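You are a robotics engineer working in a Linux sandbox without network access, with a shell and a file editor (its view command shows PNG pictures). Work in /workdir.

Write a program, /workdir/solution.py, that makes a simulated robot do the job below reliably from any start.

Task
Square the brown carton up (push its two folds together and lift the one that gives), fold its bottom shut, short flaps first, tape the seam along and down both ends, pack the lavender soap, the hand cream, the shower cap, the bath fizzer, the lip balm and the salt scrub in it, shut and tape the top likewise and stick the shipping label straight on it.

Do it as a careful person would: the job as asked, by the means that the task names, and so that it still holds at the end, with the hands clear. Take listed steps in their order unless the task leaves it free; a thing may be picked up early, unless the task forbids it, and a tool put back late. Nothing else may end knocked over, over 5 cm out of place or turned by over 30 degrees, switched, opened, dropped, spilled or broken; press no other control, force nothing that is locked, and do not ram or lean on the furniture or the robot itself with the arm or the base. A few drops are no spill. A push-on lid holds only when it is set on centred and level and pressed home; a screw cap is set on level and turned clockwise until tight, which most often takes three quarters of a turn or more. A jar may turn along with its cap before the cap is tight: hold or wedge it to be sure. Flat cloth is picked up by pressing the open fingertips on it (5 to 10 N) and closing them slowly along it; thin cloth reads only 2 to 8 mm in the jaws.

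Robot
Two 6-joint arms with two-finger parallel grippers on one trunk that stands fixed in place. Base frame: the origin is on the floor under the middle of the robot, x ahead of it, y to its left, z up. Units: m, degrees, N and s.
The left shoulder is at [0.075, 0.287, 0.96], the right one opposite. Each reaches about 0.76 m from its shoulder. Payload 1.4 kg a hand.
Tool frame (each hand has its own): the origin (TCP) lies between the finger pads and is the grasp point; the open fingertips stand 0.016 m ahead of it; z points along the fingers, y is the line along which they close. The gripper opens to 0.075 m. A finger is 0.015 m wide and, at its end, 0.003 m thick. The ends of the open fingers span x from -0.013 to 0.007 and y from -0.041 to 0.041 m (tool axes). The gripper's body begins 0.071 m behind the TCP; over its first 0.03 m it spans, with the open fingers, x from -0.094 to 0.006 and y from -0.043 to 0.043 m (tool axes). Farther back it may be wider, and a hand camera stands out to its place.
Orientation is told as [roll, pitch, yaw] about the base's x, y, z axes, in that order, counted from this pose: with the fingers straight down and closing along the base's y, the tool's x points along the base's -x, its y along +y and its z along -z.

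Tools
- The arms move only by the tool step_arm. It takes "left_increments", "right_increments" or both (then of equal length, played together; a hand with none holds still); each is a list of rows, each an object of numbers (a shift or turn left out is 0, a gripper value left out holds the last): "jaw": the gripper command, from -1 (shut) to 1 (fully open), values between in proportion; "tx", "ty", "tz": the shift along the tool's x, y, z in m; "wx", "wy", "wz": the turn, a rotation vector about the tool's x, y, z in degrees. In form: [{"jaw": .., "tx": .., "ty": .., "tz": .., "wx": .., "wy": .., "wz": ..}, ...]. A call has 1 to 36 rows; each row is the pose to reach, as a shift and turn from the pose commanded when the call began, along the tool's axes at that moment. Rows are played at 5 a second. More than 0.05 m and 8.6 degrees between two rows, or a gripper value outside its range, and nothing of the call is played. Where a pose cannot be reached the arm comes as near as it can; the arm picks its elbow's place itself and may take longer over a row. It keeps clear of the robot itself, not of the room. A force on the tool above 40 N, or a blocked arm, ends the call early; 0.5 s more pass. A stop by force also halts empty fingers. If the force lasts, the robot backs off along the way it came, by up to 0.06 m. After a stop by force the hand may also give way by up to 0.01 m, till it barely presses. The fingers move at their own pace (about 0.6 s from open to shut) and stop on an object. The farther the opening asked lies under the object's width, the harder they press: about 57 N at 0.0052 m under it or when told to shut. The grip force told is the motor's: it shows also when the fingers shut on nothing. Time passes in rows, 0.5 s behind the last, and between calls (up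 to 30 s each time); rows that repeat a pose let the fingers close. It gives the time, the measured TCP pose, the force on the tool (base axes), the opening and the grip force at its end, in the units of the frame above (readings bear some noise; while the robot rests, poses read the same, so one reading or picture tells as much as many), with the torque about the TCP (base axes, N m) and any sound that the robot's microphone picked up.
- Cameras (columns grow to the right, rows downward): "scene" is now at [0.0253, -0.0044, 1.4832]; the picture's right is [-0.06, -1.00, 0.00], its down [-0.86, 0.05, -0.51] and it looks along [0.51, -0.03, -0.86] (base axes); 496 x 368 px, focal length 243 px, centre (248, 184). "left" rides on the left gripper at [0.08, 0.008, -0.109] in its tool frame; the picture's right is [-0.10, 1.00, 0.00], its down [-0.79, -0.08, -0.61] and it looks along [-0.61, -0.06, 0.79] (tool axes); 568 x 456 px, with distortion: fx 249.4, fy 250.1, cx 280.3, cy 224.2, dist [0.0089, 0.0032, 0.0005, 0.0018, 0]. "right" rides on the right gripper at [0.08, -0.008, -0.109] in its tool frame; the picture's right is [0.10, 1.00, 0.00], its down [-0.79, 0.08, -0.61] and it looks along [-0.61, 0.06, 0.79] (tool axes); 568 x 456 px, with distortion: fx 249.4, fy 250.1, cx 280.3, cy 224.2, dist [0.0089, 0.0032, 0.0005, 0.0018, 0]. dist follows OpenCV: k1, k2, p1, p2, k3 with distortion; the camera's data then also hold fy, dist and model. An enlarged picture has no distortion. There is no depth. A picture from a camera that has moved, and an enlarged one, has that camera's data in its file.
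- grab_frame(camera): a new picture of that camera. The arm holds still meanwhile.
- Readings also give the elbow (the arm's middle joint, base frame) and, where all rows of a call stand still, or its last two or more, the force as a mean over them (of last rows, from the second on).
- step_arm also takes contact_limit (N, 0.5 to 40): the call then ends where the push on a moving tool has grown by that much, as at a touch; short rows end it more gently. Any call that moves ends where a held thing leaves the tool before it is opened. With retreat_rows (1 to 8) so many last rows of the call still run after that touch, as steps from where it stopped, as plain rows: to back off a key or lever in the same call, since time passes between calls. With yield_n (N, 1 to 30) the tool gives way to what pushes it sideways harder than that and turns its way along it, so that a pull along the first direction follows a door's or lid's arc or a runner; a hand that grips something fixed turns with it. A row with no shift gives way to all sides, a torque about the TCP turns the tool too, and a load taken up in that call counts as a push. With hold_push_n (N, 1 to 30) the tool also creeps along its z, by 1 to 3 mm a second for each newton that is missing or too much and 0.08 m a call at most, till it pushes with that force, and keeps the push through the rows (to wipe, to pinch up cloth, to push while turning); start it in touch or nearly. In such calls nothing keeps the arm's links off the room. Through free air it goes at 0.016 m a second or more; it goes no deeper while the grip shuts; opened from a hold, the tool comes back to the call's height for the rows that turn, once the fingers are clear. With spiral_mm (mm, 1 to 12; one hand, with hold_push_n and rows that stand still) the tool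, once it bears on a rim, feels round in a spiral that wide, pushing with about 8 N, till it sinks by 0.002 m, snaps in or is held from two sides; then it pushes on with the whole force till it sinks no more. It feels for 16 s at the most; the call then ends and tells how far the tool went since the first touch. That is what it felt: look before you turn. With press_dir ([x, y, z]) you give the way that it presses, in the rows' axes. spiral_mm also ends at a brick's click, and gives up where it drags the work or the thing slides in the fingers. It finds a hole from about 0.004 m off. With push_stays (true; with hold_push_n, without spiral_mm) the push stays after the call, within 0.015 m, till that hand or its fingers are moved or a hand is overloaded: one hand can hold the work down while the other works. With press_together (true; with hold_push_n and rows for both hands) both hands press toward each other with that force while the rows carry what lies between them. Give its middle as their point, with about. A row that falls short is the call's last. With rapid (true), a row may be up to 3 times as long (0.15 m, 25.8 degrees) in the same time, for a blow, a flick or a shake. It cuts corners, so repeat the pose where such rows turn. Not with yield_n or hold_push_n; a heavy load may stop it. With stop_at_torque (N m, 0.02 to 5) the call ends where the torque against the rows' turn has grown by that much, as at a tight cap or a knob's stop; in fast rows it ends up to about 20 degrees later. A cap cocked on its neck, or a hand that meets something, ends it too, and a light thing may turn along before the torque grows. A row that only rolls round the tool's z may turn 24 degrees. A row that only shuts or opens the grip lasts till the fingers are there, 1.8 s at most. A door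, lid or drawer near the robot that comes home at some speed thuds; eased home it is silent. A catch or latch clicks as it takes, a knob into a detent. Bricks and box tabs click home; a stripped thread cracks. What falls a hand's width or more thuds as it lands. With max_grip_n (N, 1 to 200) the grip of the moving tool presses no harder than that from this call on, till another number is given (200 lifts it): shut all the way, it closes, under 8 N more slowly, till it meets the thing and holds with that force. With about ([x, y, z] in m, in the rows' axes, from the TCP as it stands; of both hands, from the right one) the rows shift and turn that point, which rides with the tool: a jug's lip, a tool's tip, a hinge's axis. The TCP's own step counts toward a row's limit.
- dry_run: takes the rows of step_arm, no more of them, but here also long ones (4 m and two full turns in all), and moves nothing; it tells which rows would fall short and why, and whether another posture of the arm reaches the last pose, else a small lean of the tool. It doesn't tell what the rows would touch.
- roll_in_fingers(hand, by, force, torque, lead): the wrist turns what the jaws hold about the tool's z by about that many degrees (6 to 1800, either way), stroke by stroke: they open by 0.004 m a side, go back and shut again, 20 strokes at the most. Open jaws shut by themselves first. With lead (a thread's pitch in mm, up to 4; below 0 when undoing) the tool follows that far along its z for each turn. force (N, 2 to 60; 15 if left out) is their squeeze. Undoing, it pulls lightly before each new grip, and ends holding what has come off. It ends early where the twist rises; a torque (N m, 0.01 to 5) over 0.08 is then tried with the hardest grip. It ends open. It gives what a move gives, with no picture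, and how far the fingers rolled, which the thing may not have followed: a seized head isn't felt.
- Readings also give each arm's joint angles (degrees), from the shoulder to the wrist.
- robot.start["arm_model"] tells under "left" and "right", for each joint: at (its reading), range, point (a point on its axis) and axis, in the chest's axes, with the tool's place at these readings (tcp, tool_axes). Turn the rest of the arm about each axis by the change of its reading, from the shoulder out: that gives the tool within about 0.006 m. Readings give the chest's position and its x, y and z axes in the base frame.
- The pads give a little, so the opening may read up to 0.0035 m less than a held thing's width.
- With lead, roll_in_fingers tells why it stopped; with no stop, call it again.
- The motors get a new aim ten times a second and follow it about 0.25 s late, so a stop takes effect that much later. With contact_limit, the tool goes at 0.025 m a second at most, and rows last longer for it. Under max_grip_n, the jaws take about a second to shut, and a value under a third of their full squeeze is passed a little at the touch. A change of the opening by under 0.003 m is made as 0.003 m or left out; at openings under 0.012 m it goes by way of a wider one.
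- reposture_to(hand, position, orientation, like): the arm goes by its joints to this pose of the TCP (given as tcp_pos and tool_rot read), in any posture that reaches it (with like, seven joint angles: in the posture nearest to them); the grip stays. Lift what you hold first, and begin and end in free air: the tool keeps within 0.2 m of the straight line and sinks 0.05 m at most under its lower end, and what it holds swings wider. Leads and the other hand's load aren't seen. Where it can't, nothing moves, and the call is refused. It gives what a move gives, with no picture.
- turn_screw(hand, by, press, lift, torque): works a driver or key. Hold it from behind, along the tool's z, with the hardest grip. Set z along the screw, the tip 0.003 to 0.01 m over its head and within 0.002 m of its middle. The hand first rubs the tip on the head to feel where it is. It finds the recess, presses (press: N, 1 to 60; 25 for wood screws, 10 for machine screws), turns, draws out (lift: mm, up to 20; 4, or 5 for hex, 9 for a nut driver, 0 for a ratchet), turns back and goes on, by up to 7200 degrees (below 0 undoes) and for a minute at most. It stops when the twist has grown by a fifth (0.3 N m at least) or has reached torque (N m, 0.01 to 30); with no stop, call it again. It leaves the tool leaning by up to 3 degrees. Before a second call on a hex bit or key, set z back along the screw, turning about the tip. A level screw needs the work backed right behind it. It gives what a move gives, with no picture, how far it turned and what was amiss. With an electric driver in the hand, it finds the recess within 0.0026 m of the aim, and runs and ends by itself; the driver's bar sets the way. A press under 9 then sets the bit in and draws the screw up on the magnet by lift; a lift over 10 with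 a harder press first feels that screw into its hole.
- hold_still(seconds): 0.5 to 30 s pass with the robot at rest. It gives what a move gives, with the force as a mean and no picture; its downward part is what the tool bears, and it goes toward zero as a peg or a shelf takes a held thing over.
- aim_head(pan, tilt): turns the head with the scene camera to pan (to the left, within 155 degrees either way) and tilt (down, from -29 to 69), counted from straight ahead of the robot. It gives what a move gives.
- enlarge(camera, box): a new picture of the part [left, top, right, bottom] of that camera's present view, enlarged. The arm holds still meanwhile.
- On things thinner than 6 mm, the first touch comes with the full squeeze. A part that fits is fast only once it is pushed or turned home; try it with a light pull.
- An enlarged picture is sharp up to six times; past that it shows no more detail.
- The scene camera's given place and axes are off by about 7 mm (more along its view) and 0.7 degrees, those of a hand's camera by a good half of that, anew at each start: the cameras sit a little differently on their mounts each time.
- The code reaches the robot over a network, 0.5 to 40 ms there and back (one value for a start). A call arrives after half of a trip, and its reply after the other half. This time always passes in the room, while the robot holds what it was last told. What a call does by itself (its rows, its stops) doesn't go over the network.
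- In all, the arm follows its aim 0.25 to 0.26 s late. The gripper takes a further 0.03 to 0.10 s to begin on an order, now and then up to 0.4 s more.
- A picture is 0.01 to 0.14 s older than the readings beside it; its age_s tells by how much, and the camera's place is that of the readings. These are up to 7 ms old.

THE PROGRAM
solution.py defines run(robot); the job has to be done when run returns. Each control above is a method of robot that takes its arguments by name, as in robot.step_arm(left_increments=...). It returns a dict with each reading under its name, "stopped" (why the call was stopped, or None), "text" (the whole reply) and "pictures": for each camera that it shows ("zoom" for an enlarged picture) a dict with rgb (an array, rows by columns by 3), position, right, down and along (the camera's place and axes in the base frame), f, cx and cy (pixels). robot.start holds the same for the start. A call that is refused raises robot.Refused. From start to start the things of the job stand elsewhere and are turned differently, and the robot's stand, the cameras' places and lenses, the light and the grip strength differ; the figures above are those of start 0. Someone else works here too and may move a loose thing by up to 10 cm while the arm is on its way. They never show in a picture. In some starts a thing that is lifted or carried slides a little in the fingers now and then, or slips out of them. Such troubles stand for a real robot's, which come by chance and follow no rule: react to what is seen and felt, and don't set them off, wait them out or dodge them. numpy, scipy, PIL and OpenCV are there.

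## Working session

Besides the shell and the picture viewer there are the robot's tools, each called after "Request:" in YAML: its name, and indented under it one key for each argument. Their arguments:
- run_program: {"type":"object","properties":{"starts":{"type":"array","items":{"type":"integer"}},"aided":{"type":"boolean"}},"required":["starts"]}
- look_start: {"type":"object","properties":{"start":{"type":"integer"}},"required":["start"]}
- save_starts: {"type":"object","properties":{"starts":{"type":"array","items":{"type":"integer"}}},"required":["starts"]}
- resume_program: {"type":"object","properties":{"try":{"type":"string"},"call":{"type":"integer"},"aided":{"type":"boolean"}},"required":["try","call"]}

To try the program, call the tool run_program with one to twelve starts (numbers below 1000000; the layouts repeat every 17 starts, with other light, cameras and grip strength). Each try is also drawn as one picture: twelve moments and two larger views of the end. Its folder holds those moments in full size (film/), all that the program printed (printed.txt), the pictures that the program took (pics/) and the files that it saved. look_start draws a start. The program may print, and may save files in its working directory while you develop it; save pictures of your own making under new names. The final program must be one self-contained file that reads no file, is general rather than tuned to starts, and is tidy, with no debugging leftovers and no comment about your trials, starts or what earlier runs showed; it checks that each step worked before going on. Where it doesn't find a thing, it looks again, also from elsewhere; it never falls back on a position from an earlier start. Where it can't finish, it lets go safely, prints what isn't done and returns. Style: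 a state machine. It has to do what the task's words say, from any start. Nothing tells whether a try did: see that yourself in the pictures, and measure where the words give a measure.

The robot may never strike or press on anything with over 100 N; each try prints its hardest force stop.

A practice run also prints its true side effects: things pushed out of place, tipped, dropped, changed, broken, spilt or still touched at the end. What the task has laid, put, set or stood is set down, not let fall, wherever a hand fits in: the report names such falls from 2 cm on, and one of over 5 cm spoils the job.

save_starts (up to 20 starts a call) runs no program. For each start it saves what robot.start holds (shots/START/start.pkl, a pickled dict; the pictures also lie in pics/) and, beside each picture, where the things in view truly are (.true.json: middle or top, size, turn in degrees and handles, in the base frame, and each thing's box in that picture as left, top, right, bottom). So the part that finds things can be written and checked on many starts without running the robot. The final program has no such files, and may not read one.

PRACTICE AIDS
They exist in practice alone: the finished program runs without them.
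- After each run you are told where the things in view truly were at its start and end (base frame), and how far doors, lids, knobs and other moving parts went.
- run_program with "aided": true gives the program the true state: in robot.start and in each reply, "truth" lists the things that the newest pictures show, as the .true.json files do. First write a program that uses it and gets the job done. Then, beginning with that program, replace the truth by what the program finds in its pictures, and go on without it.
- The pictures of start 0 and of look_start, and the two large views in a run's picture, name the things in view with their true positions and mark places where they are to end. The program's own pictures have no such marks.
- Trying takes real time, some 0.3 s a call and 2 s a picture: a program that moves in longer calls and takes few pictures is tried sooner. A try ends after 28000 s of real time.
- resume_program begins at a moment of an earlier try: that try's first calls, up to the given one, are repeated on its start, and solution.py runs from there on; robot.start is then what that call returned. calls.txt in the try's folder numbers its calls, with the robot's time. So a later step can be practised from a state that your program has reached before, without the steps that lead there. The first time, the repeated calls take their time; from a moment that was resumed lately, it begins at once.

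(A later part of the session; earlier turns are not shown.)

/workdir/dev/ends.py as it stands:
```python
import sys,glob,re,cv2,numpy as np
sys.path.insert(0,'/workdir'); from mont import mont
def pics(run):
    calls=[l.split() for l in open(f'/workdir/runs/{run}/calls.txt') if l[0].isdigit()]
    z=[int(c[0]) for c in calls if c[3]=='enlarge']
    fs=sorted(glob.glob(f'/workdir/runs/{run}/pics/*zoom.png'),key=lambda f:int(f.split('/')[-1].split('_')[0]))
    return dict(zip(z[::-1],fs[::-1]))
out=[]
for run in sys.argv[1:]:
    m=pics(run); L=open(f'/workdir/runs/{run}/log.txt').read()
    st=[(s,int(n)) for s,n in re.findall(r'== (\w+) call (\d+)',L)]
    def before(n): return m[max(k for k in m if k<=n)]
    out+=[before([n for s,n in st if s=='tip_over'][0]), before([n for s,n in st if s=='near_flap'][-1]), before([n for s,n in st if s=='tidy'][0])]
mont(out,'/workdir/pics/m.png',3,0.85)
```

```bash
cd /workdir; cat src/h_bench.py; cat src/o_job.py
```

```text
# --------------------------------------------------- the things on the table

class Thing:
    """Something on the table: its shape, its measures x as last seen or as expected, and other guesses at the two.

    While it is lost, it is sought in a range (a middle and a reach, each of x, y and heading) with at least so many looks."""
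    spread, sure, lost, looks = (), 0.7, True, 1

    def __init__(self, name, shapes, x, reach):
        self.name, self.shapes, self.shape, self.x, self.range, self.before = name, shapes, shapes[0], V(*x), (V(*x), reach), []

    @property
    def frame(self):
        return self.shape.frames(self.x[None])[0, 0]

    def blocks(self):
        return self.shape.blocks(self.x)

    def guesses(self):
        return [(self.shape, self.x)] + self.before

    def search(self, views, reach, others, tries):
        return self.shape.search(views, self.x, reach, self.spread, others, tries)

    def fall(self, point):
        """Notes that it has fallen from a point, and may lie on any side."""
        self.x, self.lost = np.r_[point[:2], self.x[2:]], True
        self.range, self.before = (self.x.copy(), (0.2, 0.2, 180)), [(shape, self.x) for shape in self.shapes if shape is not self.shape]


class Gun(Thing):
    def blocks(self):
        return super().blocks() + [block(self.frame, (-0.165, -0.012, -GUN_HALF), (0.012, 0.045, GUN_HALF))]

    def search(self, views, reach, others, tries):
        """Where it may point any way, its roll is sought first."""
        if reach[2] < 180:
            return super().search(views, reach, others, tries)
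        x = TAPE_ROLL.search(views, self.x, (*reach[:2], 0), (), others, 2 * tries)
        return self.shape.search(views, x, (0.013, 0.013, 180), (), others, tries)


class Carton(Thing):
    sure = 0.55

    def __init__(self):
        super().__init__('carton', CARTON, (0.4, 0.15, 0, 2, *[0] * 8), (0.18, 0.22, 38))
        self.taped = set()      # the ways in which it stands with tape on top

    way = property(lambda self: CARTON.index(self.shape))
    frame = property(lambda self: flat(*self.x[:3]))
    angle = property(lambda self: self.x[3])
    flaps = property(lambda self: self.x[4:8])
    rim = property(lambda self: RIM if self.way == UPRIGHT else WALL + FLAP)

    @property
    def spread(self):
        if self.way == LYING:
            return (1, *[1] * 8) if self.angle < 8 else (6, *[3] * 8)
        if self.way in self.taped:
            return (2 * (self.way == STANDING), *[0] * 4, *[2 * (self.way == STANDING)] * 4)
        return {STANDING: (4, *[7] * 4, *[2] * 4), SIDEWAYS: (0, *[0] * 4, *[3] * 4), UPRIGHT: (0, *[7] * 4, *[0] * 4)}[self.way]

    def guesses(self):
        """Where it lies on its end wall, it may also have been pushed over onto its bottom."""
        toppled = CARTON[UPRIGHT], np.r_[spot_of(self.frame @ pose((WALL / 2 + HALF[0]) * X)), SHUT_BELOW]
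        return super().guesses() + [toppled] * (self.way == SIDEWAYS)

    def expect(self, way=None, frame=None, angle=None, flaps=None):
        """Notes what a step should have made of the carton; what it was till then stays a guess."""
        self.before, self.x = self.guesses(), self.x.copy()
        if way is not None:
            if way == UPRIGHT and self.way != UPRIGHT:
                self.x[3:] = SHUT_BELOW
            self.shape = CARTON[way]
        if frame is not None:
            self.x[:3] = spot_of(frame)
        if angle is not None:
            self.x[3] = angle
        for which, deg in (flaps or {}).items():
            self.x[4 + which] = deg

    def search(self, views, reach, others, tries):
        """The walls first; then each upper flap is tried at all angles. One whose way an arm hides stays as it is expected."""
        if self.way not in {STANDING, UPRIGHT} - self.taped:
            return super().search(views, reach, others, tries)
        spread = V(*self.spread)
        for k in range(4):
            edge = np.linspace(-Y, Y, 7) * HALF[1 - k % 2] + FLAP * Z
            way = np.concatenate([at(flap_frame(self.frame, self.rim, k, deg), edge) for deg in (0, 45, 90)])
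            spread[1 + k] *= max(view.shows(way).mean() for view in views) > 0.9
        x = self.shape.search(views, self.x, reach, spread, others, tries)
        for k in [4 + which for which in (RIGHT, LEFT, NEAR, FAR) if spread[1 + which]]:
            angles = np.r_[x[k], np.arange(-9, 96, 3), np.arange(-57, -9, 3) if k % 2 else []]
            rows = np.tile(x, (len(angles), 1))
            rows[:, k] = angles
            x = max(rows, key=lambda y: self.shape.rate(views, y, others)[0] - min(abs(y[k] - self.x[k]) / 3, 12))
        return self.shape.refine(views, x, np.r_[0.002, 0.002, 1, spread / 4], others, 0.002)

    def squared(self, wall):
        """Its frame once it has been pushed square while one long wall is held."""
        return self.frame @ pose(HALF[1] * (1 if wall == LEFT else -1) * V(cos(self.angle), sin(self.angle) - 1, 0))


class Good(Thing):
    """One of the things to pack. Each of its lies is its size along x, y, z and the number of ways in which it then fits a grip across y.

    A slot is x, y, z in the carton, where it is held ahead of its middle by a tool with a pitch. It bears a squeeze (N)."""

    def __init__(self, name, paint, size, ways, squeeze, ahead, pitch, *slots):
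        self.squeeze, self.ahead, self.pitch, self.slots = squeeze, ahead, pitch, V(*slots)
        self.handy = {pitch + more: (more / 35) ** 2 for more in range(-16, 33, 8)}     # pitches to take it with, and their costs
        self.awkward = {other: 0.9 - other / 200 for other in range(-36, pitch - 16, 6)}
        self.fallen, self.laid, (long, wide, high) = False, False, size
        self.lies = [(V(*size), ways), (V(long, high, wide), 2), (V(wide, high, long), 2)][:2 + (wide < long < 0.08)]
        solids = [Solid(-s / 2, s / 2, step=0.004) for s, _ in self.lies]
        if ways > 4:
            solids = [Solid(-V(*size) / 2, V(*size) / 2, True, 0.004, pose(R=spin(0, deg))) for deg in (0, 90)]
        shapes = [Shape([solid], long / 2 + 0.005, paint, partial(propped, TRAY_FLOOR + s[2] / 2))
                  for solid, (s, _) in zip(solids, self.lies)]
        super().__init__(name, shapes, (0.4, -0.3, 0, 0, 0, 0), (0.22, 0.22, 180))

    size = property(lambda self: self.lies[self.shapes.index(self.shape)][0])
    ways = property(lambda self: self.lies[self.shapes.index(self.shape)][1])
    spread = property(lambda self: self.fallen * V(0.007, 9, 9 * (self.ways > 2 or self.lies[0][1] <= 4)))
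    looks = property(lambda self: 1 + self.fallen)
    pitches = property(lambda self: self.handy if self.laid else self.handy | self.awkward)
    corners = property(lambda self: np.array([[x, y, z] for x in (-1, 1) for y in (-1, 1) for z in (-1, 1)]) * self.size / 2)

    def search(self, views, reach, others, tries):
        """It is taken to lie level, unless it has fallen and that does not fit."""
        reach = *reach[:2], min(reach[2], 180 / self.ways * (self.ways <= 4))
        level = self.shape.search(views, np.r_[self.x[:4], 0, 0], reach, self.spread[:1] / 2, others, tries)
        if not self.fallen or self.shape.rate(views, level, others)[1] > 0.75:
            return level
        return super().search(views, reach, others, tries)

    def fall(self, point):
        self.x[3:], self.fallen, self.laid = 0, True, False
        super().fall(point)

    def lay(self, x):
        """Notes that it is to lie level at x, where a handy grip has room."""
        self.x, self.fallen, self.laid = np.r_[x, -TRAY_FLOOR, 0, 0], False, True


# The camera has room in the carton only while the fingers are in its far half; at the near end it stays outside, over the flap.
GOODS = [('lavender soap', (270, 0.17), (0.075, 0.048, 0.028), 2, 32, 0.022, 10, (-0.004, -0.028, 0)),
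         ('hand cream', (345, 0.15), (0.1, 0.032, 0.03), 2, 21, 0.008, 18, (0.025, 0.034, 0)),
         ('shower cap', (220, 0.22), (0.06, 0.045, 0.026), 2, 21, -0.012, 38, (0.072, -0.028, 0)),
         ('bath fizzer', (18, 0.6), (0.042, 0.042, 0.036), 4, 32, 0, -5, (-0.075, -0.03, 0)),
         ('lip balm', (118, 0.12), (0.04, 0.04, 0.02), 24, 32, 0, 5, (0.008, -0.026, 0.028), (0.008, 0.03, 0.03)),
         ('salt scrub', (177, 0.2), (0.048, 0.048, 0.036), 24, 32, 0, -5, (-0.068, 0.028, 0))]


class Bench(Arms):
    """The arms and eyes with what these have found. The list of things leaves out what is held or packed."""

    def __init__(self, robot):
        super().__init__(robot)
        self.eyes, self.things, self.edge = Eyes(self), [], None
        self.heap = 0.036       # how high the things in the carton may reach
        self.carton, self.goods = Carton(), [Good(*good) for good in GOODS]
        self.gun = Gun('tape gun', [GUN, GUN_OVER], (0.45, 0.5, 0), (0.2, 0.25, 35))
        self.feeder = Thing('label feeder', [FEEDER], (0.57, 0.3, 0), (0.2, 0.25, 35))
        self.tray = Thing('tray', [TRAY], (0.43, -0.3, 0), (0.18, 0.18, 90))
        self.leaflet = Thing('leaflet', [LEAFLET], (0.76, 0.05, 0), (0.18, 0.2, 20))

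    def boxes(self, *but):
        return [b for thing in self.things if thing not in but for b in thing.blocks()]

    def inside_table(self, P):
        """How far points lie within the part of the table that is known to be there."""
        return np.min([P[..., 0] - self.edge[0], self.edge[1] - P[..., 1], P[..., 1] - self.edge[2]], 0)

    def survey(self):
        """Finds all that has not been found yet."""
        for thing in (self.gun, self.feeder, self.carton, self.tray, self.leaflet, *sorted(self.goods, key=lambda good: -good.size.prod())):
            if thing not in self.things:
                if thing in self.goods:
                    thing.range[0][:2] = self.tray.x[:2]
                self.find(thing)
        view, across = self.eyes.head(V(0.3, 0, TABLE), 1), np.linspace(-0.3, 0.4, 60)
        nearest, rightmost, _ = np.min([thing.shape.points(thing.x[None])[0][0].min(0) for thing in self.things], 0)
        xs = np.arange(0.15, max(nearest, 0.15) + 0.01, 0.002)
        lines = np.stack(np.broadcast_arrays(xs[:, None], across, TABLE), -1)
        seen = view.match(lines, Y, 0.005).mean(1) > 0.5
        self.edge = V(xs[seen].max() if seen.any() else nearest, self.gun.x[1] + 0.075, rightmost)
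        log('   edge', self.edge, nearest)  # dev

    def close_up(self, thing, margin=0.035):
        return self.eyes.head(thing.shape.middle(thing.x), thing.shape.size + margin)

    def fit(self, thing, views, reach, tries=1, earlier=()):
        """Sets a thing's measures by the best of its guesses; gives their agreement with the views, or None if too little shows."""
        others = [(t.shape, t.x) for t in self.things if t not in (thing, self.tray, self.leaflet) and not t.lost]
        kept, fits = thing.guesses()[0], [(*shape.rate(views, x, others), shape, x) for shape, x in earlier]
        for k, (thing.shape, thing.x) in enumerate(thing.guesses()):
            x = thing.search(views, reach, others, tries)
            evidence, mean, count = thing.shape.rate(views, x, others)
            fits.append((evidence * (0.93 if k else 1), mean, count, thing.shape, x))
        _, mean, count, *best = max(fits, key=lambda fit: fit[0])
        self.report(thing, fits, views)  # dev
        if count < 0.1 * thing.shape.count + 10:
            thing.shape, thing.x = kept
            return None
        thing.shape, thing.x = best if mean > 0.6 * thing.sure else kept
        return mean

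    def look(self, thing, hand=None, hidden=False):
        """Measures a thing anew, with the head or a hand's camera: near where it should be, and if need be farther off."""
        views = [self.eyes.hand(hand) if hand else self.close_up(thing)]
        guess, mean = (thing.shape, thing.x), self.fit(thing, views, (0.013, 0.013, 6))
        if mean is None and hidden:
            return
        if mean is None or mean < thing.sure:
            near, (thing.shape, thing.x) = (thing.shape, thing.x), guess
            views.append(self.close_up(thing, 0.12))
            if (self.fit(thing, views, (0.11, 0.11, 90 if thing in self.goods else 25), 4, [near]) or 0) < 0.6 * thing.sure:
                raise Trouble(f'the {thing.name} is not seen where it should be')
        thing.before = []

    def confirm(self, thing, hand=None, slack=0.008):
        """Looks whether a thing is still where the arm has gone for it; gives the little that it is off."""
        before = thing.frame
        self.look(thing, hand, hidden=hand is None)
        if np.any(gap(before, thing.frame) > (slack, 700 * slack)):
            raise Trouble(f'the {thing.name} has moved')
        return thing.frame @ inv(before)

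    def still_there(self, thing):
        """Like confirm, where the arms hide so much that the earlier measures are the better ones."""
        x = thing.x
        self.confirm(thing, slack=0.015)
        thing.x = x

    def find(self, thing):
        """Seeks a thing all over its range, first with the head, then with the hands' cameras from elsewhere."""
        (x, reach), views, guesses = thing.range, [], thing.guesses()
        middle, near = V(*x[:2], TABLE), 'left' if x[1] > -0.1 else 'right'
        for k, h in enumerate((None, near, near, OTHER[near])):
            if h:
                bearing = heading(middle - SHOULDER[h]) if k == 1 else -90 * SIDE[h]
                views.append(self.look_from(h, middle, V(cos(bearing), sin(bearing), -2)))
                self.travel(h, PARK[h], ON_TABLE)
            else:
                views.append(self.eyes.head(middle, reach[0] + thing.shape.size))
            (thing.shape, thing.x), *thing.before = [(shape, np.r_[x[:3], y[3:]]) for shape, y in guesses]
            self.fit(thing, views[::-1], reach, 8)
            thing.before = []
            mean = self.fit(thing, views[1:] + [self.close_up(thing)], (0.025, 0.025, 8), 3) or 0
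            if mean > thing.sure - 0.1 - 0.05 * min(k, 2) and len(views) >= thing.looks:
                self.things += [thing] * (thing not in self.things)
                thing.lost = False
                return
        (thing.shape, thing.x), *thing.before = guesses
        raise Trouble(f'the {thing.name} is not to be found')

    def look_from(self, h, point, sight, distance=0.36):
        """A picture of a point from a hand's camera that looks at it, over the fingers, as nearly along the sight as it can."""
        spot = at(self.eyes.mount[h], distance * V(0, -sin(18), cos(18)))
        options = [[pose(point - R @ spot, R)] for R in POSTURES]
        cost = 2 - 2 * POSTURES @ unit(spot - self.eyes.mount[h][:3, 3]) @ unit(sight)
        scene, hand = ON_TABLE + self.carton.blocks(), hand_balls(self.width(h))
        best = choose(self, h, options, [scene], other=self.body(OTHER[h]), cost=cost, hand=hand)
        self.travel(h, options[best][0], ON_TABLE)
        return self.eyes.hand(h)

    def take(self, h, thing, load, home):
        """Notes that a hand holds a thing, and with which pose of the tool it can be set down."""
        self.things = [other for other in self.things if other is not thing]
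        self.load[h], load.thing, load.width, load.home = load, thing, self.width(h), home

    def lose(self, h):
        thing, point = self.load[h].thing, at(self.tcp(h), self.load[h].middle)
        super().lose(h)
        if thing:
            thing.fall(point)
            self.things.append(thing)

    def in_carton(self, good):
        """Whether a good is seen in the carton, or has fallen at its opening and is nowhere to be seen round it."""
        return np.all(np.abs(at(inv(self.carton.frame), good.frame[:3, 3])[:2]) < HALF + 0.03 * good.lost)

    def stow(self, good, height):
        """Notes that a good is in the carton and may reach to a height over its floor."""
        self.things = [thing for thing in self.things if thing is not good]
        self.goods.remove(good)
        self.heap = np.clip(height, self.heap, 0.08)

    def put_back(self, h):
        """Sets down what a hand holds."""
        T, thing = self.load[h].home, self.load[h].thing
        self.travel(h, shifted(T, 0.06 * Z))
        self.follow({h: [shifted(T, up * Z) for up in (0.022, 0.008)]}, v=0.05)
        self.load[h], self.bias[h] = EMPTY, np.zeros(6)
        self.move({h: T}, v=0.03, rest=1)
        self.things.append(thing)
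        self.grip(h, self.width(h) + 0.025)
        self.move({h: shifted(T, 0.07 * Z)}, v=0.08)

    def let_go(self, h):
        """Frees a hand: it sets down what it holds, opens and backs off."""
        if self.load[h].mass and self.load[h].home is None:
            self.touch(h, -0.2 * Z, 6, 0.007)
            self.lose(h)
        self.relax(h)
        if self.load[h] is EMPTY and self.last[h + '_finger_force'] > 3 and self.width(h) > 0.0015:
            self.grip(h, self.width(h) + 0.015)
        for margin in (0.03, 0.005):
            P, r = self.body(h)
            if clearance(P[None], r, self.boxes())[0] < margin:
                self.back_off(h)
        if self.load[h].thing:
            self.put_back(h)

    def back_off(self, h):
        """Draws a hand back and up, the way that is most open."""
        T, hand = self.aim[h], np.r_[hand_balls(self.width(h)), self.load[h].balls]
        ways = [unit(up * Z - T[:3, 2] + 0.7 * side) for up in (0, 0.7, 2, 6) for side in (0 * X, -X, X, -Y, Y)]
        options = [[shifted(T, d * way) for d in (0.02, 0.06)] for way in ways]
        self.move({h: options[choose(self, h, options, [self.carton.blocks()], other=self.body(OTHER[h]), hand=hand)]}, v=0.06)

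    def park(self, h):
        self.travel(h, PARK[h])

    def review(self, thing):
        if not thing.lost:
            with suppress(Trouble):
                return self.look(thing)
            thing.range = thing.x.copy(), (0.18, 0.18, 50)
            if thing in self.goods:
                thing.fall(thing.x)
        self.find(thing)

    def stand_back(self, *hands):
        for h in hands:
            self.travel(h, ASIDE[h])


# ----------------------------------------------------------------- the job

class Job:
    """A state machine. Each state does one step and checks it; the next one follows from what is seen and what has been done."""

    STEPS = {'calibrate': 'measuring the cameras and arms',
             'survey': 'finding the things',
             'lay_out': 'making room round the carton',
             'square': 'squaring the carton up',
             'overbend': 'bending its walls square',
             'stand': 'standing it on end',
             'ready_gun': 'laying the tape gun ready',
             'near_flap': 'folding the first short flap',
             'far_flap': 'folding the second short flap',
             'bring_back': 'bringing the carton back within reach',
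             'right_flap': 'folding the first long flap',
             'left_flap': 'folding the second long flap',
             'tape': 'taping the seam',
             'tip_over': 'tipping the carton over',
             'set_upright': 'setting it upright',
             'make_room': 'moving the carton to where it can be packed',
             'pack': 'packing',
             'peel': 'peeling the label off its feeder',
             'label': 'laying the label on',
             'rub': 'rubbing the label down',
             'tidy': 'putting the tape gun back'}
    TRIES = 6

    def __init__(self, g):
        self.g, self.done, self.left_over, self.failures = g, set(), [], Counter()
        self.retry = 0          # how often the present step has failed
        self.gun_home, self.gun_spot, self.label_axes, self.slides = None, None, None, Counter()

    def state(self):
        g, carton, done = self.g, self.g.carton, self.done
        top = carton.way == UPRIGHT
        wanted = {'calibrate': 'calibrate' not in done, 'survey': 'survey' not in done}
        if carton.way == LYING:
            wanted |= {'lay_out': 'lay_out' not in done, 'square': carton.angle < 25, 'overbend': carton.angle < 68, 'stand': True}
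        wanted |= {'ready_gun': UPRIGHT not in carton.taped and not gun_lies_at(g, self.gun_spot),
                   'tip_over': carton.way == STANDING and carton.taped, 'set_upright': carton.way == SIDEWAYS}
        if top and g.goods:
            wanted |= {'make_room': self.slides[g.goods[0].name] < 2 and badly_placed(g, g.goods[0]), 'pack': True}
        if carton.way not in carton.taped:
            wanted |= {name: (name, top) not in done for name in ('near_flap', 'far_flap')}
            wanted |= {'bring_back': self.slides[carton.way] < 2 and carton.flaps[LEFT] < 60 and out_of_reach(carton)}
            wanted |= {name: (name, top) not in done for name in ('right_flap', 'left_flap', 'tape')}
        wanted |= {'peel': 'peel' not in done, 'label': g.load['left'] is not EMPTY, 'rub': 'rub' not in done, 'tidy': 'tidy' not in done}
        return next((name for name, needed in wanted.items() if needed), None)

    def run(self):
        while state := self.state():
            self.g.enter(self, state)  # dev
            print(f'{self.g.last["t"]:.0f} s: {self.STEPS[state]}')
            occasion = state, self.g.carton.way == UPRIGHT, len(self.g.goods)
            self.retry = self.failures[occasion]
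            if not self.attempt(getattr(self, state)):
                log('TROUBLE', state); self.g.show()  # dev
                self.failures[occasion] += 1
                if self.g.strict: return  # dev
                self.recover()
                if self.failures[occasion] >= self.TRIES:
                    self.left_over.append(f'{self.STEPS[state]}, and all that comes after it')
                    break
        print(f'Not done: {"; ".join(self.left_over)}.' if self.left_over else 'The job is done.')

    @staticmethod
    def attempt(step, *args):
        """Tells whether a step has worked. No error of any kind may end the program while a hand holds or presses something."""
        try:
            step(*args)
        except Exception as trouble:
            print(f'Trouble: {trouble}')
            log('trouble', step.__name__, repr(trouble), '' if isinstance(trouble, Trouble) else __import__('traceback').format_exc())  # dev
            return False
        return True

    def recover(self):
        """Lets go, takes the hands out of the way and looks at everything anew."""
        g = self.g
        for step, h in ((g.let_go, 'left'), (g.let_go, 'right'), (g.park, 'right'), (g.park, 'left')):
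            if not self.attempt(step, h):
                self.attempt(step, h)
        for thing in sorted(g.things, key=lambda thing: thing.lost):
            if not self.attempt(g.review, thing):
                self.attempt(g.review, thing)

    def see_carton(self):
        self.g.stand_back(*HANDS)
        self.g.look(self.g.carton)
        return self.g.carton

    def calibrate(self):
        self.g.eyes.calibrate()
        self.done.add('calibrate')

    def survey(self):
        self.g.survey()
        self.gun_home = self.g.gun.x
        self.done.add('survey')

    def lay_out(self):
        g = self.g
        goal = squaring_place(g)
        log('   lay out', g.carton.x[:3], best_shift(g), '->', goal)  # dev
        if self.slides[LYING] >= 6 or best_shift(g)[1] < squaring_cost(g, goal[None])[0] + 0.25 * (1 + self.slides[LYING]):
            self.done.add('lay_out')
            return
        slide_flat(g, flat(*goal[:3]))
        self.slides[LYING] += 1
        g.look(g.carton)

    def square(self):
        g = self.g
        push_folds(g, best_shift(g)[0], min(1.45, 1.15 + 0.15 * self.retry))
        g.look(g.carton)
        if g.carton.angle < 25:
            raise Trouble('the carton has not opened')

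    def overbend(self):
        overbend(self.g)
        if self.see_carton().angle < 68:
            raise Trouble('the carton has sprung back too far')

    def stand(self):
        stand_up(self.g, 'right', STANDING, closing_place(self.g, WALL + FLAP) @ pose(HALF[1] * cos(self.g.carton.angle) * X))
        if self.see_carton().way != STANDING:
            raise Trouble('the carton does not stand')

    def ready_gun(self):
        self.gun_spot = gun_place(self.g, self.gun_home)
        move_gun(self.g, self.gun_spot)

    def folded(self, state, which, least):
        carton = self.see_carton()
        if carton.flaps[which] < least:
            raise Trouble('the flap has sprung back')
        self.done.add((state, carton.way == UPRIGHT))

    def near_flap(self):
        crease_short(self.g, NEAR, closing_place(self.g, self.g.carton.rim), 3 * self.retry)
        self.folded('near_flap', NEAR, 45)

    def far_flap(self):
        crease_short(self.g, FAR, closing_place(self.g, self.g.carton.rim), 3 * self.retry)
        self.folded('far_flap', FAR, 55)

    def bring_back(self):
        self.slides[self.g.carton.way] += 1
        move_carton(self.g, closing_place(self.g, self.g.carton.rim))
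        self.see_carton()

    def right_flap(self):
        if self.g.carton.flaps[RIGHT] < 15:
            crease_first_long(self.g)
        self.folded('right_flap', RIGHT, 15)

    def left_flap(self):
        if self.g.carton.flaps[LEFT] < 15:
            crease_second_long(self.g)
        self.folded('left_flap', LEFT, 15)

    def tape(self):
        g, carton = self.g, self.g.carton
        shut_long(g, room_to_tape(carton))
        whole = tape(g, LEG + 0.01 * self.retry)
        lift_off(g, 'right')
        g.stand_back('right')
        g.put_back('left')
        carton.taped.add(carton.way)
        carton.before = []
        self.see_carton()
        if not (whole or self.retry >= 2) or not tape_holds(g):
            carton.taped.remove(carton.way)
            raise Trouble('the tape does not hold the seam shut')

    def tip_over(self):
        g = self.g
        goal = tipping_place(g)
        if g.carton.x[2] > 30 and min(clasps(g, h, g.carton.frame, goal, 0, 4)[1] for h in HANDS) < 0.3:
            turn_right(g, g.carton.x[2] - 22)
            self.see_carton()
        for tilt in (0, 0, 90):
            if tilt or np.any(gap(g.carton.frame, goal) > (0.02, 6)):
                carry(g, goal, tilt)
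                self.see_carton()
        if g.carton.way == STANDING:
            raise Trouble('the carton has not tipped over')

    def set_upright(self):
        stand_up(self.g, 'left', UPRIGHT, packing_place(self.g))
        if self.see_carton().way != UPRIGHT:
            raise Trouble('the carton does not stand')

    def make_room(self):
        self.slides[self.g.goods[0].name] += 1
        move_carton(self.g, packing_place(self.g))
        self.see_carton()

    def pack(self):
        g, good = self.g, self.g.goods[0]
        if g.in_carton(good):
            print(f'The {good.name} has fallen into the carton{", as far as can be told" * good.lost}.')
            g.stow(good, good.size.max())
        elif good.lost:
            g.find(good)
        else:
            pack(g, good)
        if not g.goods:
            self.see_carton()

    def peel(self):
        g = self.g
        if g.load['left'] is EMPTY:
            self.label_axes = label_grip(g)
            peel_label(g, self.label_axes)
        g.travel('left', laying_way(g, self.label_axes)[0])
        if find_label(g, g.feeder.frame @ ON_FEEDER, (0.013, 0.013, 6)) is not None:
            g.load['left'], g.feeder.shape = EMPTY, FEEDER
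            raise Trouble('the label is still on its feeder')
        self.done.add('peel')

    def label(self):
        lay_label(self.g, self.label_axes)

    def see_label(self):
        L = find_label(self.g, self.see_carton().frame @ ON_CARTON, (0.04, 0.04, 20))
        if L is None:
            raise Trouble('the label is not seen on the carton')
        return L

    def rub(self):
        rub_label(self.g, self.see_label())
        askew = gap(self.see_label(), self.g.carton.frame)[1]
        if askew > 5:
            self.left_over.append(f'getting the label straight (it is {askew:.0f} degrees askew)')
        self.done.add('rub')

    def tidy(self):
        move_gun(self.g, self.gun_home)
        for h in HANDS:
            self.g.park(h)
        self.done.add('tidy')
```

```bash
cd /workdir; cat src/c_arms.py; python3 dev/ends.py 094_start34 094_start36 094_start57; ls runs | tail -12
```

```text
# -------------------------------------------------------------------- arms

class Load:
    """What a hand holds, in its tool frame: balls that stand for it, its mass and middle, and the point that does the work."""

    def __init__(self, balls=np.zeros((0, 4)), mass=0.0, middle=TIP, point=TIP):
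        self.balls, self.mass, self.middle, self.point = balls, mass, middle, point
        self.thing, self.width, self.home = None, 0.0, None     # the thing, the jaws' opening on it, the tool's pose to set it down


EMPTY = Load()


class Arms:
    """The two arms, addressed by where the tools truly are.

    The joints are soft, so each command is the aim plus a bias that is learnt from the readings
    as the arm goes, plus the lead that it takes to push with a wanted force."""

    def __init__(self, robot):
        self.robot, self.last, self.heard = robot, robot.start, ''
        for h in HANDS:
            SHIFT[h], ZERO[h] = np.zeros(3), np.zeros(6)
        self.bias = {h: np.zeros(6) for h in HANDS}
        self.push = {h: np.zeros(3) for h in HANDS}
        self.drag = {h: np.zeros(3) for h in HANDS}
        self.load = dict.fromkeys(HANDS, EMPTY)
        self.sent, self.adrift = {h: self.read(h) for h in HANDS}, set()
        self.aim = {h: self.tcp(h) for h in HANDS}

    def boxes(self, *but):
        """What there is to keep clear of."""
        return []

    def lose(self, h):
        """Notes that what a hand held has slipped from it."""
        self.load[h] = EMPTY

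    def correct(self, h, shift, zero):
        self.sent[h] = shifted(self.sent[h], shift)
        SHIFT[h] += shift
        ZERO[h] += zero
        self.relax(h)

    def call(self, name, **args):
        reply = getattr(self.robot, name)(**args)
        if 'left_tcp_pos' in reply:
            self.last = reply
        self.heard += ''.join(line for line in reply['text'].splitlines() if line.startswith('heard'))
        return reply

    def read(self, h):
        return pose(self.last[h + '_tcp_pos'] + SHIFT[h], rpy(self.last[h + '_tool_rot']))

    def width(self, h):
        return self.last[h + '_width']

    def strain(self, h):
        """The torques with which the motors press toward their command."""
        return SERVO * (ik(h, self.sent[h])[0] - ik(h, self.read(h))[0])

    def joints(self, h):
        q = ik(h, self.read(h))[0]
        return q + ZERO[h] + FLEX * (weight(h, q) - self.strain(h))

    def tcp(self, h):
        return fk(h, self.joints(h))

    def force(self, h):
        """The force with which the tool pushes on its work."""
        return -np.array(self.last[h + '_force']) - 9.81 * self.load[h].mass * Z

    def body(self, h, loaded=True):
        P, r = balls(h, self.joints(h), np.r_[hand_balls(self.width(h)), (self.load[h] if loaded else EMPTY).balls])
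        return P[0], r

    def command(self, h, T):
        q, load = ik(h, T)[0], self.load[h]
        pushing = jacobian(h, q, at(T, load.point))[:3].T @ (self.push[h] + self.drag[h])
        carrying = 9.81 * load.mass * jacobian(h, q, at(T, load.middle))[2]
        lead = (pushing + carrying) * (1 / SERVO + FLEX)
        return fk(h, q - ZERO[h] - FLEX * weight(h, q) + self.bias[h] + lead)

    def move(self, paths, v=0.2, w=40, rest=0, width=None, **options):
        """Takes each hand through its list of poses, together."""
        paths = {h: P if isinstance(P, list) else [P] for h, P in paths.items()}
        rows = {h: [(self.sent[h], self.aim[h])] for h in paths}
        for k in range(max(map(len, paths.values()))):
            goal = {h: P[min(k, len(P) - 1)] for h, P in paths.items()}
            ends = {h: (rows[h][-1], (self.command(h, T), T)) for h, T in goal.items()}
            n = max(1, int(np.ceil(max(max(gap(a[0], b[0]) * 5 / (v, w)) for a, b in ends.values()) - 0.01)))
            for h, (a, b) in ends.items():
                rows[h] += [(blend(a[0], b[0], i / n), blend(a[1], b[1], i / n)) for i in range(1, n + 1)]
        rows = {h: R[1:] + R[-1:] * rest for h, R in rows.items()}
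        for k in range(0, max(map(len, rows.values())), 36):
            self.send({h: R[k:k + 36] for h, R in rows.items()}, width or {}, options)

    def send(self, rows, width, options):
        args = {}
        for h, R in rows.items():
            steps = [inv(self.sent[h]) @ T for T, _ in R]
            values = [map(float, (*D[:3, 3], *np.degrees(rotvec(D[:3, :3])))) for D in steps]
            jaw = {'jaw': float(np.clip(width[h] / 0.0375 - 1, -1, 1))} if h in width else {}
            args[h + '_increments'] = [dict(zip(('tx', 'ty', 'tz', 'wx', 'wy', 'wz'), row), **jaw) for row in values]
        reply = self.call('step_arm', **args, **options)
        for h, R in rows.items():
            self.sent[h], self.aim[h] = R[-1]
        for h in HANDS:     # a stop sets the commands of both arms to where they are
            short = h + ' hand out of reach' in reply['text']
            if reply['stopped'] or short:
                self.adrift.add(h)
            if reply['stopped'] or (short and any(gap(self.sent[h], self.read(h)) > (0.005, 2))):
                self.sent[h] = self.read(h)
                self.relax(h)
        for h, load in self.load.items():
            if self.width(h) < load.width - 0.008 or load is not EMPTY and f'({h} hand): the held thing left' in reply['text']:
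                self.lose(h)
                raise Trouble(f'something has slipped from the {h} hand')
        if reply['stopped']:
            raise Trouble(reply['stopped'])
        if 'would meet' in reply['text']:
            raise Trouble('an arm is in the way of the other')

    def anchor(self, h):
        """After a move that fell short the robot's command is known only roughly; in free air it can be set outright."""
        angles = Rotation.from_matrix(self.sent[h][:3, :3] @ DOWN.T).as_euler('xyz', degrees=True)
        with suppress(self.robot.Refused):
            self.call('reposture_to', hand=h, position=(self.sent[h][:3, 3] - SHIFT[h]).tolist(), orientation=angles.tolist(),
                      like=list(self.last[h + '_joint angles']))
            self.adrift.remove(h)

    def error(self, h):
        return at(self.aim[h], self.load[h].point) - at(self.tcp(h), self.load[h].point)

    def learn(self, h, most, gain=0.7):
        """Adds to the bias what the tool is off its aim, or off its force along a wanted push; most (N) bounds it."""
        T, wanted = self.tcp(h), np.linalg.norm(self.push[h])
        J = jacobian(h, self.joints(h), at(T, self.load[h].point))
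        error = np.r_[self.error(h), rotvec(self.aim[h][:3, :3] @ T[:3, :3].T)]
        n = self.push[h] / max(wanted, 1e-9)
        error[:3] -= n * (n @ error[:3])
        step = np.degrees(np.linalg.lstsq(J, error, rcond=0.01)[0]) + J[:3].T @ n * (wanted - n @ self.force(h)) / SERVO
        bound = (V(2, 2, 2, 0.3, 0.3, 0.2) + most * V(0.45, 0.45, 0.4, 0.24, 0.17, 0.08)) / SERVO + (wanted > 0) * V(2, 2, 2, 0, 0, 0)
        self.bias[h] = np.clip(self.bias[h] + gain * step, -bound, bound)

    def follow(self, paths, hold=(), most=12, v=0.08, w=30, **options):
        """Like move, but pose by pose, learning the bias on the way; the hands in hold keep their place."""
        paths = {h: P if isinstance(P, list) else [P] for h, P in paths.items()}
        for k in range(max(map(len, paths.values()))):
            goal = {h: self.aim[h] for h in hold} | {h: P[min(k, len(P) - 1)] for h, P in paths.items()}
            self.move(goal, v, w, **options)
            for h in goal:
                self.learn(h, most)

    def settle(self, *hands, near=0.0012, most=6):
        for _ in range(4):
            if all(np.linalg.norm(self.error(h)) < near for h in hands):
                return
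            for h in hands:
                self.learn(h, most)
            self.move({h: self.aim[h] for h in hands})

    def forget(self, h):
        self.bias[h], self.push[h], self.drag[h] = np.zeros(6), np.zeros(3), np.zeros(3)

    def relax(self, *hands):
        """Stops pushing: the tools are to stay where they are."""
        for h in hands:
            self.aim[h] = self.tcp(h)
            self.forget(h)

    def grip(self, h, width, rows=4, force=200):
        self.move({h: self.aim[h]}, rest=rows - 1, width={h: width}, max_grip_n=force)

    def touch(self, h, way, force, step=0.004):
        """Goes along a way step by step, till the tool meets something; tells whether it has."""
        start, before, n = self.aim[h], self.force(h), int(np.ceil(np.linalg.norm(way) / step))
        for k in range(1, n + 1):
            self.move({h: shifted(start, way * k / n)}, v=0.04)
            if unit(way) @ (self.force(h) - before) > force:
                return True
        return False

    def travel(self, h, goal, blocks=(), width=None):
        """Takes a hand through free air to a pose, round the boxes and the other arm."""
        q, room = ik(h, goal)
        if room < 0:
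            raise Trouble(f'a pose is out of reach of the {h} arm')
        hand = np.r_[hand_balls(max(self.width(h), width or 0)), self.load[h].balls]
        P, r = self.body(OTHER[h])
        way = route(h, ik(h, self.aim[h])[0], q, hand, FIXED + self.boxes() + list(blocks), (P, r + 0.015))
        self.swing({h: way}, width=None if width is None else {h: width})
        if h in self.adrift:
            self.anchor(h)

    def swing(self, ways, **options):
        """Takes arms by their joints through lists of postures, together."""
        paths, shares = {h: [] for h in ways}, np.linspace(0, 1, 11)
        for k in range(1, min(map(len, ways.values()))):
            fine = [[fk(h, Q[k - 1] + (Q[k] - Q[k - 1]) * s) for s in shares] for h, Q in ways.items()]
            n = max(1, int(np.ceil(10 * max(max(gap(A, B) * 5 / (0.21, 38)) for F in fine for A, B in zip(F, F[1:])))))
            for h, Q in ways.items():
                paths[h] += [fk(h, Q[k - 1] + (Q[k] - Q[k - 1]) * i / n) for i in range(1, n + 1)]
        for h in ways:
            self.forget(h)
        self.move(paths, v=0.245, w=42.5, **options)


PARK = {h: pose([0.1, 0.62 * s, 1.0], rpy([0, 0, 60 * s])) for h, s in SIDE.items()}
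ASIDE = {h: pose([0.3, 0.33 * s, 1.0], DOWN) for h, s in SIDE.items()}


091_start49
091_start50
092_start40
093_start49
094_start34
094_start36
094_start57
094_start66
095_start22
095_start27
095_start36
095_start66Traceback (most recent call last):
  File "/workdir/dev/ends.py", line 10, in <module>
    m=pics(run); L=open(f'/workdir/runs/{run}/log.txt').read()
                   ~~~~^^^^^^^^^^^^^^^^^^^^^^^^^^^^^^^^
FileNotFoundError: [Errno 2] No such file or directory: '/workdir/runs/094_start34/log.txt'
```

```bash
cd /workdir; cp dev/final_094.py solution.py; ls runs/094_start34 runs/094_start34/film | head -40; cat dev/ends.py; tail -5 runs/094_start34/printed.txt
```

```text
runs/094_start34:
calls.txt
film
film.png
pics
printed.txt
solution.py

runs/094_start34/film:
00_0s.png
01_37s.png
02_91s.png
03_130s.png
04_179s.png
05_282s.png
06_389s.png
07_608s.png
08_713s.png
09_834s.png
10_1032s.png
11_1202s.png
import sys,glob,re,cv2,numpy as np
sys.path.insert(0,'/workdir'); from mont import mont
def pics(run):
    calls=[l.split() for l in open(f'/workdir/runs/{run}/calls.txt') if l[0].isdigit()]
    z=[int(c[0]) for c in calls if c[3]=='enlarge']
    fs=sorted(glob.glob(f'/workdir/runs/{run}/pics/*zoom.png'),key=lambda f:int(f.split('/')[-1].split('_')[0]))
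    return dict(zip(z[::-1],fs[::-1]))
out=[]
for run in sys.argv[1:]:
    m=pics(run); L=open(f'/workdir/runs/{run}/log.txt').read()
    st=[(s,int(n)) for s,n in re.findall(r'== (\w+) call (\d+)',L)]
    def before(n): return m[max(k for k in m if k<=n)]
    out+=[before([n for s,n in st if s=='tip_over'][0]), before([n for s,n in st if s=='near_flap'][-1]), before([n for s,n in st if s=='tidy'][0])]
mont(out,'/workdir/pics/m.png',3,0.85)
1109 s: peeling the label off its feeder
1126 s: laying the label on
1137 s: rubbing the label down
1178 s: putting the tape gun back
The job is done.
```

View /workdir/runs/094_start34/film.png

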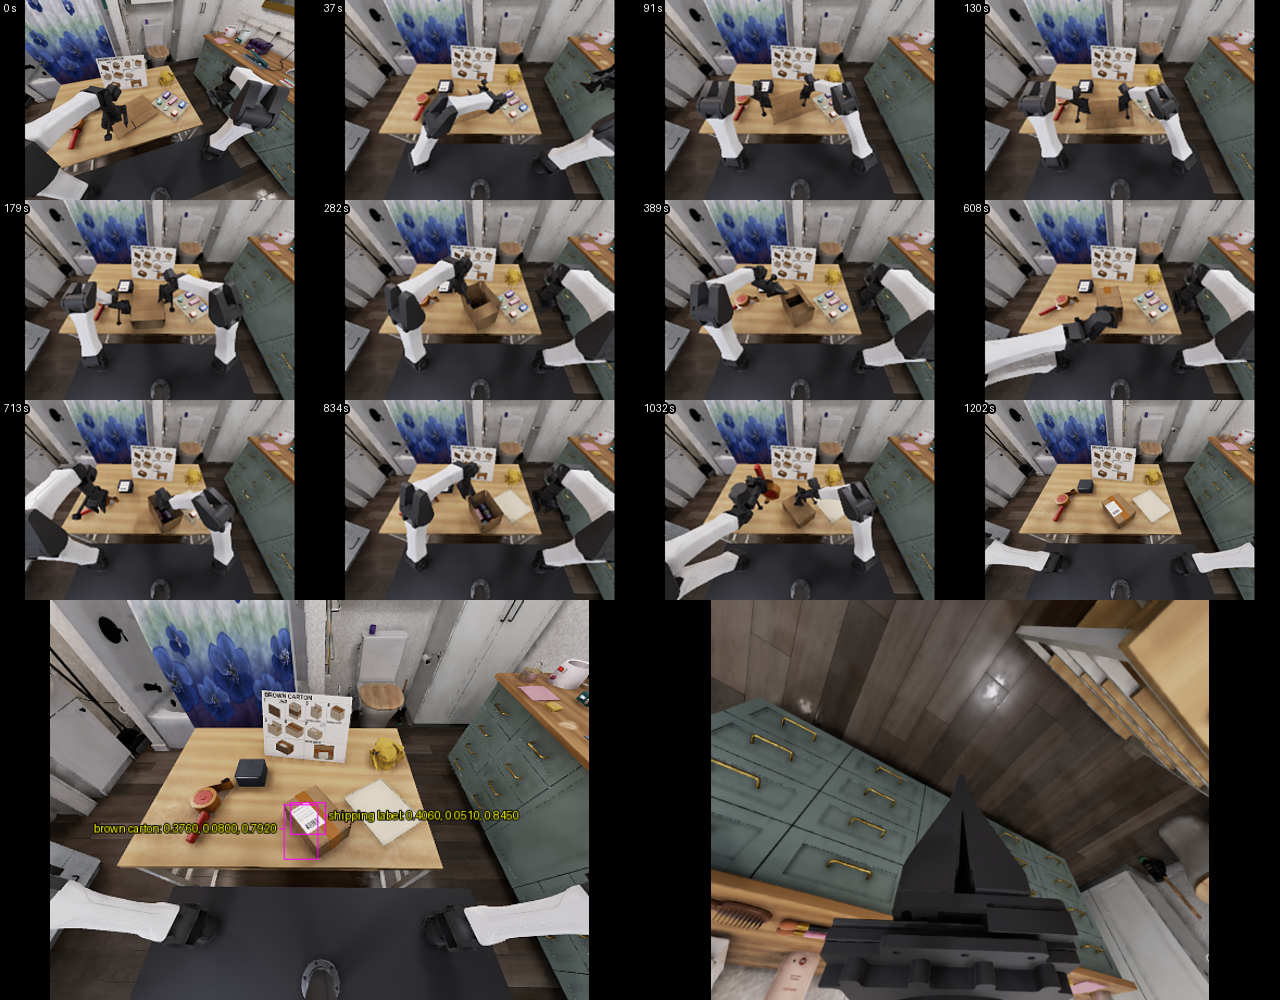

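```bash
cd /workdir; sed -n 1,60p runs/095_start66/log.txt | cut -c1-220; grep -n "TROUBLE\|trouble\|==" runs/095_start22/log.txt | cut -c1-160
```

```text
== calibrate call 2 t 1 cpu 1
   adjust 3484 median 0.43 [174 130 175  71 112 115 138 107  28 103  62  60 166  92 123 182  48  73  93  97 156 142  51 158  89] rest [0.4 0.4 0.3 1.7 1.5 1.8] [1 1 3 1 2 1 2 3 1 1 2 0 4 2 3 3 2 2 1 3 3 2 3 2 2]
   adjust 4549 median 0.48 [230 153 188  91 121 137 148 139  33 110  74  90 184  96 128 182  84  75 119 110 195 156  60 157 105] rest [0.5 0.4 0.5 2.  1.5 1.8] [1 2 4 2 2 1 2 3 1 2 2 1 4 2 2 3 2 2 1 4 3 2 3 2 4]
   calib head [  3 -19  -1] [-1.38  0.11  0.2 ] left [ 6 -4  7] [ 0.41  0.59 -0.04  1.    1.64 -1.29] [ 1 -3 -1] [0 0 0] right [ 0 -1  8] [ 0.13  0.43  0.28 -1.05  0.16  0.23] [-4  0  4] [0 0 0]
== survey call 45 t 62 cpu 8
      [46] see tape gun: 342 526 -1 r0.83 n245 | true 342 524 0
      [47] see tape gun: 342 526 -1 r0.82 n245 | true 342 524 0
      [48] see label feeder: 487 354 -0 r0.87 n203 | true 489 355 0
      [49] see label feeder: 487 354 -0 r0.81 n203 | true 489 355 0
      [50] see carton: 292 230 0 0 -1 0 -0 -0 r0.74 n270 
      [51] see carton: 292 233 -0 -2 -1 0 -0 -0 r0.58 n293 
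      [52] see tray: 296 -166 -0 r0.58 n165 
      [53] see tray: 296 -162 0 r0.54 n165 
   choose look_from right 725 room 40 clear 60 apart 60
      [56] see tray: 269 -226 15 r0.79 n196 | true 270 -226 15
      [57] see tray: 269 -226 15 r0.79 n197 
      [58] see leaflet: 616 156 -0 r0.75 n230 
      [59] see leaflet: 615 155 0 r0.76 n230 
      [60] see lavender soap: 244 -322 19 0 0 0 r0.87 n116 | true 244 -321 18
      [61] see lavender soap: 244 -322 19 0 0 0 r0.90 n116 | true 244 -321 18
      [62] see hand cream: 236 -236 12 0 0 0 r0.88 n124 | true 236 -235 12
      [63] see hand cream: 236 -236 12 0 0 0 r0.87 n124 | true 236 -235 12
      [64] see salt scrub: 345 -291 0 0 0 0 r0.82 n67 | true 344 -291 15
      [65] see salt scrub: 344 -291 0 0 0 0 r0.80 n67 | true 344 -291 15
      [66] see shower cap: 195 -159 18 0 0 0 r0.89 n51 | true 195 -158 18
      [67] see shower cap: 195 -159 18 0 0 0 r0.91 n50 | true 195 -158 18
      [68] see bath fizzer: 306 -129 12 0 0 0 r0.86 n88 | true 306 -128 12
      [69] see bath fizzer: 306 -129 12 0 0 0 r0.93 n88 | true 306 -128 12
      [70] see lip balm: 335 -209 0 0 0 0 r0.67 n58 | true 336 -208 15
      [71] see lip balm: 336 -209 0 0 0 0 r0.63 n58 | true 336 -208 15
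   edge [ 0.1281  0.6012 -0.3851] 0.1281362966714383
== lay_out call 72 t 84 cpu 24
   lay out [ 0.2921  0.2325 -0.0767] (np.float64(0.12), np.float64(12.263285831985261)) -> [ 0.3467  0.2078 12.7975  0.1413]
   choose slide_flat left 21 room 39 clear 21 apart 60
   choose slide_flat right 2 room 22 clear 27 apart 60
      [75] see carton: 292 232 -0 -2 -1 -0 -0 -0 r0.39 n184 
      [76] see carton: 312 232 0 -2 -0 0 -1 -1 r0.40 n562 (114) (142) 
trouble lay_out Trouble('the carton has moved') 
TROUBLE lay_out
[76]  l [291 263 784] e[-1  1  1] 1d F[-1 -1  0] w0 | r [293  81 788] e[ 1 -1  1] 0d F[ 0  0 -1] w0
      [79] see tape gun: 342 526 -1 r0.83 n245 | true 342 524 0
      [80] see label feeder: 487 354 -0 r0.81 n203 | true 489 355 0
      [81] see carton: 293 233 0 -1 -1 0 -1 -0 r0.61 n279 
      [82] see tray: 269 -226 15 r0.81 n105 
      [83] see leaflet: 615 155 0 r0.76 n230 
      [84] see lavender soap: 244 -323 18 0 0 0 r0.91 n116 | true 244 -321 18
      [85] see hand cream: 236 -236 13 0 0 0 r0.87 n124 | true 236 -235 12
      [86] see salt scrub: 344 -291 0 0 0 0 r0.80 n67 | true 344 -291 15
      [87] see shower cap: 195 -159 18 0 0 0 r0.90 n51 | true 195 -158 18
      [88] see bath fizzer: 306 -129 12 0 0 0 r0.93 n88 | true 306 -128 12
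      [89] see lip balm: 333 -207 0 0 0 0 r0.63 n58 | true 336 -208 15
      [90] see lip balm: 335 -209 0 0 0 0 r0.64 n116 (52) (56) | true 336 -208 15
== lay_out call 90 t 115 cpu 31
   lay out [0.2928 0.2326 0.2977] (np.float64(0.135), np.float64(12.016927415836001)) -> [ 0.3434  0.209  13.6     0.1417]
   choose slide_flat left 21 room 39 clear 22 apart 60
   choose slide_flat right 6 room 36 clear 11 apart 60
      [93] see carton: 291 230 -0 1 -1 0 -2 0 r0.57 n186 
[102] pressed l [-1 29 15] e[-1 -1  1] 1d F[  0  -3 -13] w0 | r [  -2 -148   19] e[-2  2  2] 1d F[  2   6 -11] w0
[106] slid l [-2 33 15] e[-2  3  1] 1d F[ 4 -4 -8] w0 | r [  -7 -150   17] e[-7  0  1] 2d F[  7   0 -10] w0
      [108] see carton: 336 208 10 4 -1 -2 -2 1 r0.67 n312 (163) (55) 
1:== calibrate call 2 t 1 cpu 0
5:== survey call 45 t 60 cpu 8
29:== lay_out call 68 t 60 cpu 21
37:== lay_out call 89 t 107 cpu 23
39:== square call 89 t 107 cpu 24
63:== overbend call 127 t 143 cpu 26
73:== stand call 150 t 173 cpu 29
80:trouble stand Trouble('stopped in row 3 (right hand): the held thing left the tool; the commanded pose is now the measured one') 
81:TROUBLE stand
96:== stand call 175 t 197 cpu 37
100:trouble stand Trouble('the carton has moved') 
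101:TROUBLE stand
115:== overbend call 191 t 219 cpu 42
118:trouble overbend Trouble('a pose is out of reach of the right arm') 
119:TROUBLE overbend
132:== overbend call 205 t 233 cpu 47
135:trouble overbend Trouble('a pose is out of reach of the right arm') 
136:TROUBLE overbend
149:== overbend call 219 t 246 cpu 51
152:trouble overbend Trouble('a pose is out of reach of the right arm') 
153:TROUBLE overbend
166:== overbend call 233 t 260 cpu 55
169:trouble overbend Trouble('a pose is out of reach of the right arm') 
170:TROUBLE overbend
```

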